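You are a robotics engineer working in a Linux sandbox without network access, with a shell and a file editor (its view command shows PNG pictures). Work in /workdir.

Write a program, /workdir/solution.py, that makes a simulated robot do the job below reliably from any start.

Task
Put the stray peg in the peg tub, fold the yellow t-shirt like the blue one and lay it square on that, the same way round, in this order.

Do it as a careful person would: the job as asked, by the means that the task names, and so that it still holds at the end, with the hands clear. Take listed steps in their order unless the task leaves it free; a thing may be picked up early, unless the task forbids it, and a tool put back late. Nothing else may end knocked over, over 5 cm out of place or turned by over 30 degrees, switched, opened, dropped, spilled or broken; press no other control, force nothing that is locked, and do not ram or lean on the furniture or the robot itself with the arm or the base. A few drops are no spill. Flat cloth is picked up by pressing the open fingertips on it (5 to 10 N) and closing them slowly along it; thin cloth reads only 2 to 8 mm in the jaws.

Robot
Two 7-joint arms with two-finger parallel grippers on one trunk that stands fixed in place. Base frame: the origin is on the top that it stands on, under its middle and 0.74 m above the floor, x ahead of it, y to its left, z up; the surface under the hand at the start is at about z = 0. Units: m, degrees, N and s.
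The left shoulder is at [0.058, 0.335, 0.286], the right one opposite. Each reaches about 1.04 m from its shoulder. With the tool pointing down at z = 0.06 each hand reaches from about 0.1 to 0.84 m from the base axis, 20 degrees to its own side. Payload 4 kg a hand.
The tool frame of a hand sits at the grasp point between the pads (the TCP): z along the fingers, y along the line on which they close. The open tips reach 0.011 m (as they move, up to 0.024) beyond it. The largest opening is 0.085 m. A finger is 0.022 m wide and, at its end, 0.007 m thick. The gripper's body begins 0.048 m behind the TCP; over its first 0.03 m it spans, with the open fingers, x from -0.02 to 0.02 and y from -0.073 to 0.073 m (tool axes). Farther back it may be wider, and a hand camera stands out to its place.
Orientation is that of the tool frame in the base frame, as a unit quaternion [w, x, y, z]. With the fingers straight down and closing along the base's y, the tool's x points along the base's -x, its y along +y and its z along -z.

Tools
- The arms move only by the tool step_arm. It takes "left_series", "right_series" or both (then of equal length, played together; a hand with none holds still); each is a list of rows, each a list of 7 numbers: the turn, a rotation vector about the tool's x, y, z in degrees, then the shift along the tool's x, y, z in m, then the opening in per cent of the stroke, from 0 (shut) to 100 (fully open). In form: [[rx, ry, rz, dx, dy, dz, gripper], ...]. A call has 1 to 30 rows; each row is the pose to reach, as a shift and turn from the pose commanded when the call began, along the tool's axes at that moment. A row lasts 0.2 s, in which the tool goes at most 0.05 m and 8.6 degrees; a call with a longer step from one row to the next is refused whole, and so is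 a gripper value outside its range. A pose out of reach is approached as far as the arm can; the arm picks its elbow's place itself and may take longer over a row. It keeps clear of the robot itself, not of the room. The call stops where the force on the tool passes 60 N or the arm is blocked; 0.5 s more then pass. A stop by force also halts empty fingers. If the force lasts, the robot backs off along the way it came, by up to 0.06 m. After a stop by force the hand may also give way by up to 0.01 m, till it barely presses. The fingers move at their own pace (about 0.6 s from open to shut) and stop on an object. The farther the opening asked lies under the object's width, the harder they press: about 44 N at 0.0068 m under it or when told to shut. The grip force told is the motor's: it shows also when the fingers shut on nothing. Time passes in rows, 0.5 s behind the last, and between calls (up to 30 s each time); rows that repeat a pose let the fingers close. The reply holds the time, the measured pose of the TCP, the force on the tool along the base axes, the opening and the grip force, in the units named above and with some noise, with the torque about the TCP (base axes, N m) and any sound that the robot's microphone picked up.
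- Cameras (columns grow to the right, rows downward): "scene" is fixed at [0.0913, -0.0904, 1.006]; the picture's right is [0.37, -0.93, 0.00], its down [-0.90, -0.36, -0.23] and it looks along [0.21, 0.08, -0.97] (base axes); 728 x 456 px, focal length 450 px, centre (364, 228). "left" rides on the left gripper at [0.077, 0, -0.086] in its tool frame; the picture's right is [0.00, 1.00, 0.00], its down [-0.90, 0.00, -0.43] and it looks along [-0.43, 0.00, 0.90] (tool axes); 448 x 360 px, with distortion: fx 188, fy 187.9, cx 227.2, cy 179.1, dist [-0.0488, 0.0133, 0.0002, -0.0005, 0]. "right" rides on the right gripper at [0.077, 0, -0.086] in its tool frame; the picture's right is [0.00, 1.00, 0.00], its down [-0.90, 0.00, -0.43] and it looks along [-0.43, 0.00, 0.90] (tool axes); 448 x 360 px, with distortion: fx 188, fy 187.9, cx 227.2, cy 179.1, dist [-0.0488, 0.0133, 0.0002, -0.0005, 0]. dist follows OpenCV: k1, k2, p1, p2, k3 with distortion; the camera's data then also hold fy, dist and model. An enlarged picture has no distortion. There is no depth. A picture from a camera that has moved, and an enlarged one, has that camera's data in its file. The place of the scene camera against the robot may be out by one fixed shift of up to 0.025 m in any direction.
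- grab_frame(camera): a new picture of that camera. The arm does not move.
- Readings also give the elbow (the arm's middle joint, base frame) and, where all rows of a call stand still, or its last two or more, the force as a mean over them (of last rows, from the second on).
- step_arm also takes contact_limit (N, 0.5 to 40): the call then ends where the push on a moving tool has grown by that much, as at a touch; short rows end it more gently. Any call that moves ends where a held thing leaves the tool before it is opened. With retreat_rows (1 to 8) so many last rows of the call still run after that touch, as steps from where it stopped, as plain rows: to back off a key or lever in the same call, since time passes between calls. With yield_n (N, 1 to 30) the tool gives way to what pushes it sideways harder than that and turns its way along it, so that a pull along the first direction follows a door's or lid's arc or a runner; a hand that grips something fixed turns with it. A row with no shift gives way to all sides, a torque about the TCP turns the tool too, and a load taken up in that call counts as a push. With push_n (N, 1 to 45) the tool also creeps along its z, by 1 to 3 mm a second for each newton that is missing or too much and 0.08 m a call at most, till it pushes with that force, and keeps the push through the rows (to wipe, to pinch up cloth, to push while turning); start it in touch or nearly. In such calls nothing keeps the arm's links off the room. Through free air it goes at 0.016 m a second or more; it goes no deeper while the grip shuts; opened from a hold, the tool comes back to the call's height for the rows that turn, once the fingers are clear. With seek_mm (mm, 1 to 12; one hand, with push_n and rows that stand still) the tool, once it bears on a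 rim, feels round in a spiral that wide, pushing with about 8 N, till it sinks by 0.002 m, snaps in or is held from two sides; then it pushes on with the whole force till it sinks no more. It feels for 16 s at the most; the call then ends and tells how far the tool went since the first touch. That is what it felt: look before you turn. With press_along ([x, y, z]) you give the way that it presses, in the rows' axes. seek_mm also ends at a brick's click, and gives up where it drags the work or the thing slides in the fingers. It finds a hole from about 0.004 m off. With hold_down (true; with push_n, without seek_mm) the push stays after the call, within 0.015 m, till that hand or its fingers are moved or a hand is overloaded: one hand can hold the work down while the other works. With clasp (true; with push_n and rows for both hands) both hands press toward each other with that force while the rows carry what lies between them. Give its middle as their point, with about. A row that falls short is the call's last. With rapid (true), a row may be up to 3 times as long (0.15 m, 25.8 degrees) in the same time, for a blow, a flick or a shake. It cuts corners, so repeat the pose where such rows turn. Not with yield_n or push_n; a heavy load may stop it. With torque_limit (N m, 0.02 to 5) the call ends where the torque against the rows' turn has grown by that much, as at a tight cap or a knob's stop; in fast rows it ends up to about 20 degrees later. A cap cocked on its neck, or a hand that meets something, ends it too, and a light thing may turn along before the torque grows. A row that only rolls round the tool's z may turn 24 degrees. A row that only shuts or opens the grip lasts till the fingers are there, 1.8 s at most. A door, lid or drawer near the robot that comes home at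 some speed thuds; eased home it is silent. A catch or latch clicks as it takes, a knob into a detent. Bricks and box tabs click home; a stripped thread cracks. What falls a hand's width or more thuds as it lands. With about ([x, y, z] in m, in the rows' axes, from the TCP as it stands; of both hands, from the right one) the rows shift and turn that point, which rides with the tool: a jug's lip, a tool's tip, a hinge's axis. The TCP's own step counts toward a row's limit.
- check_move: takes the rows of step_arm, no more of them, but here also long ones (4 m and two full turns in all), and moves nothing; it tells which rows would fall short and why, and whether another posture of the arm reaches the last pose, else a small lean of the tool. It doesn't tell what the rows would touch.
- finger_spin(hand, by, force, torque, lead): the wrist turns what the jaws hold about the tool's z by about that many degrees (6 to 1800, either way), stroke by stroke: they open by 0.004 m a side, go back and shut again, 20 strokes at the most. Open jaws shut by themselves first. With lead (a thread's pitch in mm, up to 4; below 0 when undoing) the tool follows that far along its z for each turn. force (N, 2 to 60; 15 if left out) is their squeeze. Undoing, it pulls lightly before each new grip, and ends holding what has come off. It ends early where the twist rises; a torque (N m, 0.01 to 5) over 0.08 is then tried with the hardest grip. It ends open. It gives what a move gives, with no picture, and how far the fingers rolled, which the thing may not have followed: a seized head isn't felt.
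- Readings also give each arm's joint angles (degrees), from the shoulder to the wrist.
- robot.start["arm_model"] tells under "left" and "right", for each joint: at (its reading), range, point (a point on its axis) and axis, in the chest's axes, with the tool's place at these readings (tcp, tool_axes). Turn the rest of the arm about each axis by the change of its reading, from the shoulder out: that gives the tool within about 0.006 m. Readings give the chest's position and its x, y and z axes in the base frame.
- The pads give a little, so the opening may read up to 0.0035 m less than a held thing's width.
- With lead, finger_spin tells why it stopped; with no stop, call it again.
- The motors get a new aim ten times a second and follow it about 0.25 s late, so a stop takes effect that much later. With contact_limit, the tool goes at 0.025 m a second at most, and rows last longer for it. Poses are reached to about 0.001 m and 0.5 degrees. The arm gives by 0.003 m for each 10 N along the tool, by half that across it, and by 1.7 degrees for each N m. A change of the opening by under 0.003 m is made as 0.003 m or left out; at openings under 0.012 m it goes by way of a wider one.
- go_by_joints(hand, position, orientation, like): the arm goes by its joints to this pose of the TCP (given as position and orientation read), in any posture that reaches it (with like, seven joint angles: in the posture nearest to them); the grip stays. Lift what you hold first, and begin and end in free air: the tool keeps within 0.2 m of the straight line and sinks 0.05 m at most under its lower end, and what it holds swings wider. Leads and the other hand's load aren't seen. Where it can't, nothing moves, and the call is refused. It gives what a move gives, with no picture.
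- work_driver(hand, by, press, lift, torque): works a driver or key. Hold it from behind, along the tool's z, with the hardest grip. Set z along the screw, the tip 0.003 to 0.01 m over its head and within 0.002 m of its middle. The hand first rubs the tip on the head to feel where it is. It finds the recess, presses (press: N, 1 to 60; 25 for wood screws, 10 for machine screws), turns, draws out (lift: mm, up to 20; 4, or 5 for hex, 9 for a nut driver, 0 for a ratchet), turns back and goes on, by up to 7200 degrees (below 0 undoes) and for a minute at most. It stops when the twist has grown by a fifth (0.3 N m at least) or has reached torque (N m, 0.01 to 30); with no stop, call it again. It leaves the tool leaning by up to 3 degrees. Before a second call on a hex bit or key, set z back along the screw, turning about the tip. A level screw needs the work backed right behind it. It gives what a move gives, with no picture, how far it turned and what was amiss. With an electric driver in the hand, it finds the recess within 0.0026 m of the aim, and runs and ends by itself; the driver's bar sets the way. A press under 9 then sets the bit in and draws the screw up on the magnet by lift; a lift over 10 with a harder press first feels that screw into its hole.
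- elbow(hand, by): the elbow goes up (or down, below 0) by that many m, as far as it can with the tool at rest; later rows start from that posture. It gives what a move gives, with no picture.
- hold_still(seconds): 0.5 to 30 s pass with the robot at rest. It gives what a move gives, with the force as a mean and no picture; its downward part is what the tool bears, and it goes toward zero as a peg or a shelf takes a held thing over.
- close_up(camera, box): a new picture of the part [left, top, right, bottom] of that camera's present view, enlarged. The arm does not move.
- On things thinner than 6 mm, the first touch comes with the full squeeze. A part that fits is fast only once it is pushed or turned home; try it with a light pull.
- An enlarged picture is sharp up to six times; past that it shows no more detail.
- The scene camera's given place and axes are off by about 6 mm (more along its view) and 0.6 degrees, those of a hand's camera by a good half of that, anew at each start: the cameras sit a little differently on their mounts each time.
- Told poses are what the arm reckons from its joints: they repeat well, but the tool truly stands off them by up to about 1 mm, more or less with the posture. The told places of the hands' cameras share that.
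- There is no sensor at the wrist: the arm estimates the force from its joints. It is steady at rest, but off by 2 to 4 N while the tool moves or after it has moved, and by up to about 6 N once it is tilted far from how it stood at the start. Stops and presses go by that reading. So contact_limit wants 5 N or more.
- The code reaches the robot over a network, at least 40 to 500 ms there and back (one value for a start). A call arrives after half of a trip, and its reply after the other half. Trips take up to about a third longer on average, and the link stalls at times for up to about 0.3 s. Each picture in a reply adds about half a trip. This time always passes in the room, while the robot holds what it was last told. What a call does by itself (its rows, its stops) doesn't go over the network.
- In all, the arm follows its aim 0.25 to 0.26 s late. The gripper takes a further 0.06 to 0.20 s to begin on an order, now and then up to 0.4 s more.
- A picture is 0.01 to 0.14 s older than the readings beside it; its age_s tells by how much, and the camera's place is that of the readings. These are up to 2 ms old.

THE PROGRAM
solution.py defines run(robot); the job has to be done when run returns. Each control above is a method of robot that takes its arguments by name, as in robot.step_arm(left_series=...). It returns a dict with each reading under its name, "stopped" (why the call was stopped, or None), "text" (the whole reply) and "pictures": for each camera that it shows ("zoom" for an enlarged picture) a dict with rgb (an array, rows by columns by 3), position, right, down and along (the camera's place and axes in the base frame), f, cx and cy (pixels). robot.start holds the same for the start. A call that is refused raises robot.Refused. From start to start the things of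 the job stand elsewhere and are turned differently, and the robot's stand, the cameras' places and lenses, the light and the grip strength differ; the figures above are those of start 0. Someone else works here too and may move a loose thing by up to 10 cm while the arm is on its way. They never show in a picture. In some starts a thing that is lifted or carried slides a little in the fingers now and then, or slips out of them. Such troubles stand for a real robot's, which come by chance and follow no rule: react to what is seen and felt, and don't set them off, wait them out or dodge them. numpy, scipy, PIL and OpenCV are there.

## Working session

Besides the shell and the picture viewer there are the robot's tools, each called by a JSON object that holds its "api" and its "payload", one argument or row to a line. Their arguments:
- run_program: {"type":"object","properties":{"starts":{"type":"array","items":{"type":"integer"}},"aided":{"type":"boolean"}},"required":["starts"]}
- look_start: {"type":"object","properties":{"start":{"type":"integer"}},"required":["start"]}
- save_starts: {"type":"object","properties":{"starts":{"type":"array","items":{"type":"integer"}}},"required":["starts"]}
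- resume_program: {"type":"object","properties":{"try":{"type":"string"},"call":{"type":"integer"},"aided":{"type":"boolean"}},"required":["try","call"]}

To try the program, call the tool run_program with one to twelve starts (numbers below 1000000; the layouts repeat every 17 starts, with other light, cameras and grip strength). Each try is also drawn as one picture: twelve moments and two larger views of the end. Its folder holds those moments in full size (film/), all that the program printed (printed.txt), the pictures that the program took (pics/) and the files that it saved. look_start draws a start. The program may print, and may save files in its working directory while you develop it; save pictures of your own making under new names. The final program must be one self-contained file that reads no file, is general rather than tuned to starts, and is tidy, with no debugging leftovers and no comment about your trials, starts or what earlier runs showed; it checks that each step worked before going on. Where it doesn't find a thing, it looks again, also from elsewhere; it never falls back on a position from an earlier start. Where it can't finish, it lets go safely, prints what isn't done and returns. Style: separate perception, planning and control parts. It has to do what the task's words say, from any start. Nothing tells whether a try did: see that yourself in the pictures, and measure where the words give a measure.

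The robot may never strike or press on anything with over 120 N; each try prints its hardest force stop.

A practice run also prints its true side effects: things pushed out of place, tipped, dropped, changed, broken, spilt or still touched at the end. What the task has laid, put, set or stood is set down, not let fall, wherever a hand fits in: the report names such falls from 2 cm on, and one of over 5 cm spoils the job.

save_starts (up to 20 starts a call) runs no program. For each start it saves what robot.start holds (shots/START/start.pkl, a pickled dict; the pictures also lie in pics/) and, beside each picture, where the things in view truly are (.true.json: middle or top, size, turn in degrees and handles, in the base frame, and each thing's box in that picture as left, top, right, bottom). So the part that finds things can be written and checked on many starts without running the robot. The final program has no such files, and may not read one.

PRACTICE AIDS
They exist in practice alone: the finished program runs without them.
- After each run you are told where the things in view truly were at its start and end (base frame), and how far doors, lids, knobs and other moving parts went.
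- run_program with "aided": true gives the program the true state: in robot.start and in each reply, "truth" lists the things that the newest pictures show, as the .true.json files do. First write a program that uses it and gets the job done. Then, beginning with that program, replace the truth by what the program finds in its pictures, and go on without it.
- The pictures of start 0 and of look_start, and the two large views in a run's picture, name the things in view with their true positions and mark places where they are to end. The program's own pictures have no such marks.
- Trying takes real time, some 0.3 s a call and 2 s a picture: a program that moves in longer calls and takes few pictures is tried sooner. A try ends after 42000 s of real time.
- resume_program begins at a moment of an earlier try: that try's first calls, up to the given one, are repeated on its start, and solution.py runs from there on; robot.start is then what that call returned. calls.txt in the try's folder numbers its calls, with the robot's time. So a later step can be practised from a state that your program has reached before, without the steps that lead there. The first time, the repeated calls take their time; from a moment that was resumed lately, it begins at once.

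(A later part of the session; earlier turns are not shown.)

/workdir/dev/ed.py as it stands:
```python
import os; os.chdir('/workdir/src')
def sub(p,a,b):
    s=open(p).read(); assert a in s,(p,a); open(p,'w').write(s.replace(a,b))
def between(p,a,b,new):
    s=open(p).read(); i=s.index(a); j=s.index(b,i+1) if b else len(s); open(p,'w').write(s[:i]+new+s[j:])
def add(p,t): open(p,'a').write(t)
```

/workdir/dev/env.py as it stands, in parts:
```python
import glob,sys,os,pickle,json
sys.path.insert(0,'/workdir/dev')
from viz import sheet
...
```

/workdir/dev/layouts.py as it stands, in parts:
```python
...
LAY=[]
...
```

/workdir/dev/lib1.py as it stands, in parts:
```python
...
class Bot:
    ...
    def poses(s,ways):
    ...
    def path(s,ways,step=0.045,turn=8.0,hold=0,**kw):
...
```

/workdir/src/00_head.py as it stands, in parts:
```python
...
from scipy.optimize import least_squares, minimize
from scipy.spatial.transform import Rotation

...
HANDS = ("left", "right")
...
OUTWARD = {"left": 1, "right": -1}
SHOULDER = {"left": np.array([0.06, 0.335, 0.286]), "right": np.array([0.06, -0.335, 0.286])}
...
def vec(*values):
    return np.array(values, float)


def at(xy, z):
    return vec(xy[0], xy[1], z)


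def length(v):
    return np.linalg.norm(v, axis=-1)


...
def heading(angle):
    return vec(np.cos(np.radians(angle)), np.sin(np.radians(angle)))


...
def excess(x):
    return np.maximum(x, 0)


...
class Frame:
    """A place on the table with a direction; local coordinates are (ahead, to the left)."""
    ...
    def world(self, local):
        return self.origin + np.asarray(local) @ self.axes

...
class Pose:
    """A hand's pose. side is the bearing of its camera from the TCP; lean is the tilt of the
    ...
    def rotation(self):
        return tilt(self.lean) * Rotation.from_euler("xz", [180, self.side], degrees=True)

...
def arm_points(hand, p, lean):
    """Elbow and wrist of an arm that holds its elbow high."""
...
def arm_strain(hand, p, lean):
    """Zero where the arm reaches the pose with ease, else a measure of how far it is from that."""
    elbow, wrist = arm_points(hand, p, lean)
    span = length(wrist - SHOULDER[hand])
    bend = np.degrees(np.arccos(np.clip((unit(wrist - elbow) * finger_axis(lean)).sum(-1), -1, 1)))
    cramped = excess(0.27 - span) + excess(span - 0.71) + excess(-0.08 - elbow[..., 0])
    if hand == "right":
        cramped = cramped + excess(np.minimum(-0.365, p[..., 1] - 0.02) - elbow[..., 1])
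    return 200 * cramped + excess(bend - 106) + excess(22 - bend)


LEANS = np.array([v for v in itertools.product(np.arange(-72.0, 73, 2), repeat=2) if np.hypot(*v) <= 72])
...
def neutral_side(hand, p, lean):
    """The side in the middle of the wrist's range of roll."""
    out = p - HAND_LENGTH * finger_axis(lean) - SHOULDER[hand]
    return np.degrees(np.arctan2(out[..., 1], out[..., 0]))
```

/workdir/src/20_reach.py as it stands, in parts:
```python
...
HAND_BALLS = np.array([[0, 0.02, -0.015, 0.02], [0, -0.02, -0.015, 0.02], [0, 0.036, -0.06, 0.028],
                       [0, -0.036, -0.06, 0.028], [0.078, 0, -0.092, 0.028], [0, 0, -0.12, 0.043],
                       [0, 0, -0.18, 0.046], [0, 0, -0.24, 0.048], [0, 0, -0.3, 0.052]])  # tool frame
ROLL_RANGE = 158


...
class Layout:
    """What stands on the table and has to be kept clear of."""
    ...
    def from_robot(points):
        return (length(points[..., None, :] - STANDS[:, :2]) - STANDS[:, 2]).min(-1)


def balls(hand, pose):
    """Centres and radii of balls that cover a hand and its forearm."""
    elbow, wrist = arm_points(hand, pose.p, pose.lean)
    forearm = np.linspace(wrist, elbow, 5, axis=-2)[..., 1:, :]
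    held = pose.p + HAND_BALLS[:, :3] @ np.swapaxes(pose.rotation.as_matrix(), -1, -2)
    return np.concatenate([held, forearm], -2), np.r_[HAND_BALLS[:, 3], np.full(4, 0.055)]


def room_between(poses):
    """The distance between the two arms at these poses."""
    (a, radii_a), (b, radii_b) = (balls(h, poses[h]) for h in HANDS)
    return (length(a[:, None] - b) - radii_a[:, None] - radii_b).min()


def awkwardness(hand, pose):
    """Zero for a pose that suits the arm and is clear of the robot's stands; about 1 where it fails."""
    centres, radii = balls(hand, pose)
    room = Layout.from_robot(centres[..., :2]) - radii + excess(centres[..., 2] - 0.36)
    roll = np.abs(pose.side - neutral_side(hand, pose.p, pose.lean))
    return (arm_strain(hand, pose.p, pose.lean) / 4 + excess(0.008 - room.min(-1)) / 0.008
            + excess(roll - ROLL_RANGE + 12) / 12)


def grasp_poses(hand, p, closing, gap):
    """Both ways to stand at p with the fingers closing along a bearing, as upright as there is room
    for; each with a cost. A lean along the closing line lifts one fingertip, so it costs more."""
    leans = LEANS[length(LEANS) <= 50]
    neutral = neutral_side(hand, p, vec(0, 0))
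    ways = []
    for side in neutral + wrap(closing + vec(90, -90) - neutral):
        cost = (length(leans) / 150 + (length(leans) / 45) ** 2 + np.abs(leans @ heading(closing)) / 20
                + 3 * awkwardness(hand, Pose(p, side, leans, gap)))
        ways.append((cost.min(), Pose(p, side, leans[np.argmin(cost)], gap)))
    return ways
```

View /workdir/pics/a.png

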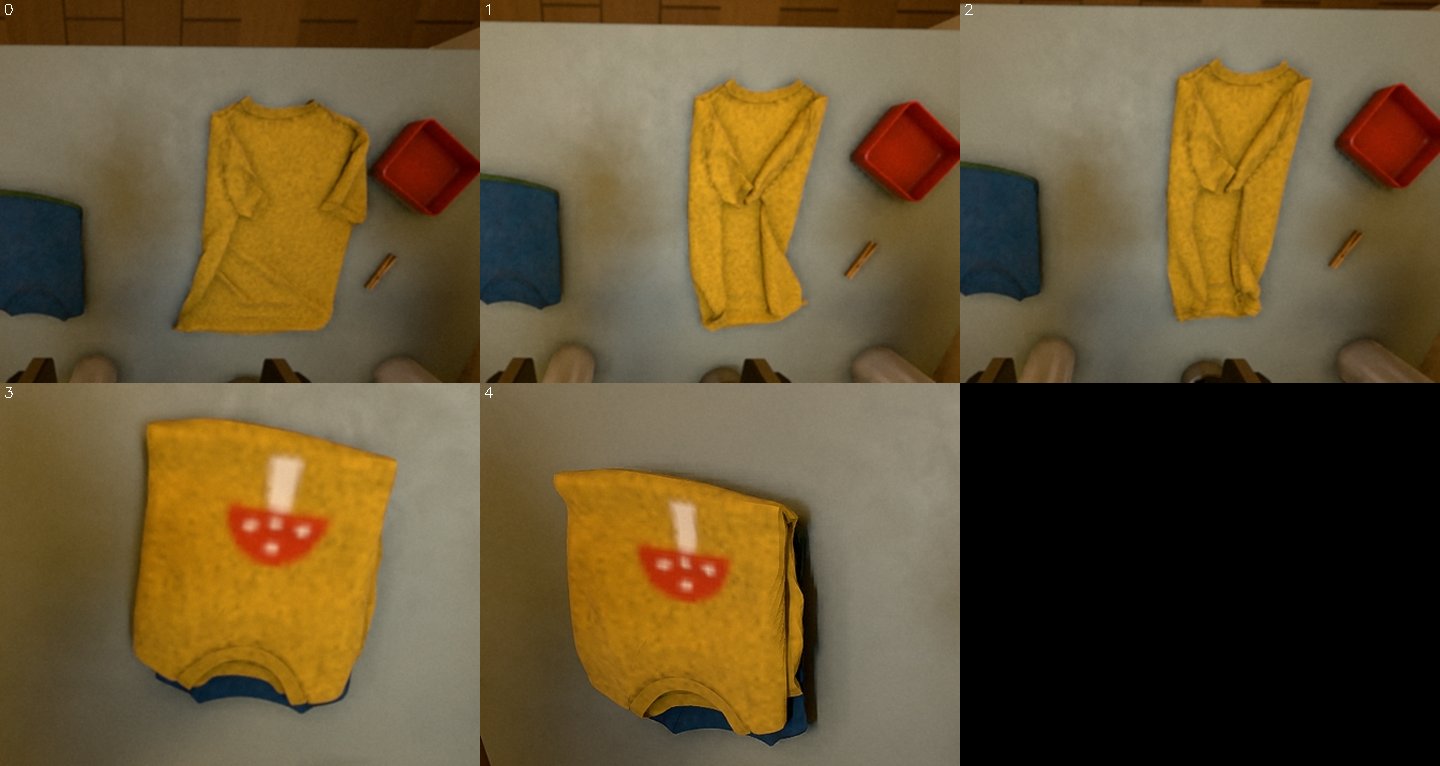

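```bash
cd /workdir; cat > /tmp/p.py <<'EOF'
import sys; sys.path.insert(0,'/workdir/dev')
from ed import *
between('20_reach.py',"def balls","def grasp_poses",'''def balls(hand, pose):
    """Centres of balls that cover a hand, its forearm and its upper arm; the pose may hold many leans."""
    elbow, wrist = arm_points(hand, pose.p, pose.lean)
    held = pose.p + HAND_BALLS[:, :3] @ np.swapaxes(pose.rotation.as_matrix(), -1, -2)
    links = [np.linspace(a, b, 6, axis=-2)[..., 1:, :] for a, b in ((wrist, elbow), (elbow, SHOULDER[hand]))]
    return np.concatenate([held, *links], -2)


def room_between(poses):
    """The distance between the two arms at these poses; with many leans, for each pair of them."""
    a, b = (balls(h, poses[h]) for h in HANDS)
    gaps = cdist(a.reshape(-1, 3), b.reshape(-1, 3)).reshape(-1, len(RADII), *b.shape[:-1])
    return np.squeeze((np.moveaxis(gaps, 1, -2) - RADII[:, None] - RADII).min((-2, -1)))


def awkwardness(hand, pose):
    """Zero for a pose that suits the arm and is clear of the robot's stands; about 1 where it fails."""
    centres = balls(hand, pose)[..., :-5, :]
    room = Layout.from_robot(centres[..., :2]) - RADII[:-5] + excess(centres[..., 2] - 0.36)
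    roll = np.abs(pose.side - neutral_side(hand, pose.p, pose.lean))
    return (arm_strain(hand, pose.p, pose.lean) / 4 + excess(0.008 - room.min(-1)) / 0.008
            + excess(roll - ROLL_RANGE + 12) / 12)


def crowding(poses):
    """Zero where the arms are well clear of each other; about 1 where they would meet."""
    return excess(0.03 - room_between(poses)) / 0.018


def paired(poses, pinching=False):
    """Both hands' poses with leans near their own, at which both arms are at ease and clear of each
    other; and what that costs. While pinching, a lean along the closing line costs more."""
    options, costs = {}, {}
    for hand, q in poses.items():
        leans = np.vstack([q.lean, COARSE_LEANS])
        away = length(leans - q.lean)
        cost = away / 150 + (away / 45) ** 2 + 3 * awkwardness(hand, replace(q, lean=leans))
        cost += pinching * np.abs(leans @ heading(q.side + 90)) / 20
        best = np.argsort(cost)[:90]
        options[hand], costs[hand] = replace(q, lean=leans[best]), cost[best]
    total = costs["left"][:, None] + costs["right"] + 3 * crowding(options)
    chosen = np.unravel_index(total.argmin(), total.shape)
    return {h: replace(poses[h], lean=options[h].lean[k]) for h, k in zip(HANDS, chosen)}, float(total.min())


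''')
sub('20_reach.py',"ROLL_RANGE = 158\n","RADII = np.r_[HAND_BALLS[:, 3], np.full(5, 0.055), np.full(5, 0.062)]\nROLL_RANGE = 158\nCOARSE_LEANS = LEANS[(LEANS % 6 == 0).all(1) & (length(LEANS) <= 60)]\n")
sub('00_head.py',"from scipy.spatial.transform","from scipy.spatial.distance import cdist\nfrom scipy.spatial.transform")
sub('00_head.py',"excess(0.27 - span)","excess(0.28 - span)")
EOF
python3 /tmp/p.py; cd dev; grep -h -B1 "meet the other" ../runs/024_start11/log.txt | cut -c1-200 | head -1; cat > t12.py <<'EOF'
from env import *
from layouts import LAY
import time
P=lambda x,y,z,s,a,b:Pose(vec(x,y,z),s,vec(a,b),0)
for l,r in [(P(.251,.342,.093,-12,-10,-4),P(.032,.184,.081,86,1,2)),(P(.395,.276,.149,-36,-2,2),P(.182,.291,.146,3,-8,-1)),(P(.1,.115,.104,-27,0,13),P(.124,-.057,.161,56,-2,-6)),
   (P(.368,.099,.03,90,0,0),P(.366,-.059,.03,90,0,0)),(P(.225,.507,.3,84,0,0),P(.208,.346,.3,84,-4,22))]:
    print(room_between(dict(left=l,right=r)))
for i,L in enumerate(LAY):
    F=Frame(vec(*L['pile'][0]),L['pile'][1]-90); best=[]
    for sl,sr in itertools.product((90,-90),repeat=2):
        o=[];c=[];t0=time.time()
        for s,z in ((-0.115,0.28),(-0.03,0.21),(0.095,0.075)):
            q,cost=paired({h:Pose(at(F.world((s,OUTWARD[h]*0.081)),z),F.angle+sd,-25*heading(F.angle),0) for h,sd in zip(HANDS,(sl,sr))})
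            o.append(f"{q['left'].lean.round()} {q['right'].lean.round()} r{room_between(q)*1000:.0f} a{sum(awkwardness(h,q[h]) for h in HANDS):.1f}"); c.append(cost)
        best.append((sum(c),sl,sr,o))
    b=min(best); print(i,'%.1f'%b[0],b[1:3],*b[3],sep=' | ')
print(time.time()-t0)
EOF
python3 t12.py
```

```text
  [81.3 292s] | l [0.099 0.077 0.075] s-140 l[0. 9.] d[0. 0. 0.] g24.9 F[-1.3, 1.7, 0.3] e0.16 | r [ 0.082 -0.096  0.16 ] s-34 l[ -0. -12.] d[0. 0. 0.] g25.2 F[-1.0, -1.1, -0.1] e-0.24 
0.04633361389219676
0.00036401096569519537
-0.01416747384229406
0.01378207357690658
0.03536083243221355
0 | 5.6 | (90, 90) | [-25.   1.] [-54.  24.] r6 a0.0 | [-25.   1.] [-24.  18.] r43 a0.0 | [-25.   1.] [-12.  18.] r48 a0.0
1 | 0.8 | (90, 90) | [-22.  12.] [-24.  36.] r42 a0.0 | [-22.  12.] [-12.  24.] r41 a0.0 | [-22.  12.] [-12.  18.] r32 a0.0
2 | 1.0 | (-90, -90) | [-24.  -6.] [-24.   6.] r40 a0.0 | [-24.  -6.] [-12.   6.] r38 a0.0 | [-24.  -6.] [-12.  18.] r53 a0.0
3 | 2.2 | (90, 90) | [-25.   3.] [-18.  30.] r63 a0.0 | [-25.   3.] [-12.  30.] r68 a0.0 | [-25.   3.] [ 0. 30.] r76 a0.0
4 | 2.2 | (90, 90) | [-24.   6.] [-30.  42.] r43 a0.0 | [-24.   6.] [-18.  36.] r68 a0.0 | [-24.   6.] [-6. 30.] r66 a0.0
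5 | 2.6 | (90, 90) | [-24.   8.] [-12.  42.] r81 a0.0 | [-24.   8.] [-6. 36.] r75 a0.0 | [-24.   8.] [ 0. 36.] r81 a0.0
6 | 4.4 | (-90, -90) | [-24.  -5.] [-6. 30.] r63 a0.0 | [-24.  -5.] [-6. 36.] r69 a0.0 | [-24.  -5.] [ 0. 48.] r73 a0.0
7 | 2.3 | (90, 90) | [-25.   1.] [-18.  30.] r32 a0.0 | [-25.   1.] [-12.  30.] r70 a0.0 | [-25.   1.] [-12.  36.] r82 a0.0
8 | 0.8 | (90, 90) | [-25.   3.] [-18.  12.] r32 a0.0 | [-25.   3.] [-24.  18.] r40 a0.0 | [-25.   3.] [-6. 18.] r49 a0.0
9 | 1.9 | (90, 90) | [-24.   6.] [-18.  36.] r35 a0.0 | [-24.   6.] [-24.  36.] r64 a0.0 | [-24.   6.] [-6. 30.] r66 a0.0
10 | 0.8 | (90, 90) | [-25.   3.] [-30.  18.] r37 a0.0 | [-25.   3.] [-24.  18.] r40 a0.0 | [-25.   3.] [-12.  18.] r45 a0.0
11 | 3.2 | (-90, -90) | [-22. -12.] [-18.  18.] r57 a0.0 | [-22. -12.] [ 0. 18.] r48 a0.0 | [-22. -12.] [ 6. 30.] r59 a0.0
12 | 1.0 | (90, -90) | [-24.  -8.] [-18.   0.] r88 a0.0 | [-24.  -8.] [-12.   0.] r86 a0.0 | [-24.  -8.] [ 0. 12.] r109 a0.0
13 | 0.7 | (90, 90) | [-25.   4.] [-24.  18.] r37 a0.0 | [-25.   4.] [-24.  18.] r37 a0.0 | [-25.   4.] [-12.  18.] r43 a0.0
14 | 1.4 | (90, 90) | [-18.  12.] [-18.  42.] r33 a0.0 | [-22.  12.] [-18.  36.] r53 a0.0 | [-22.  12.] [-18.  30.] r43 a0.0
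15 | 0.6 | (90, -90) | [-23. -11.] [-18.  -6.] r72 a0.0 | [-23. -11.] [-24.   0.] r97 a0.0 | [-23. -11.] [-6.  6.] r98 a0.0
16 | 4.5 | (-90, -90) | [-23.  -9.] [-6. 24.] r57 a0.0 | [-23.  -9.] [ 0. 30.] r61 a0.0 | [-23.  -9.] [18. 36.] r66 a0.0
0.07281780242919922
```

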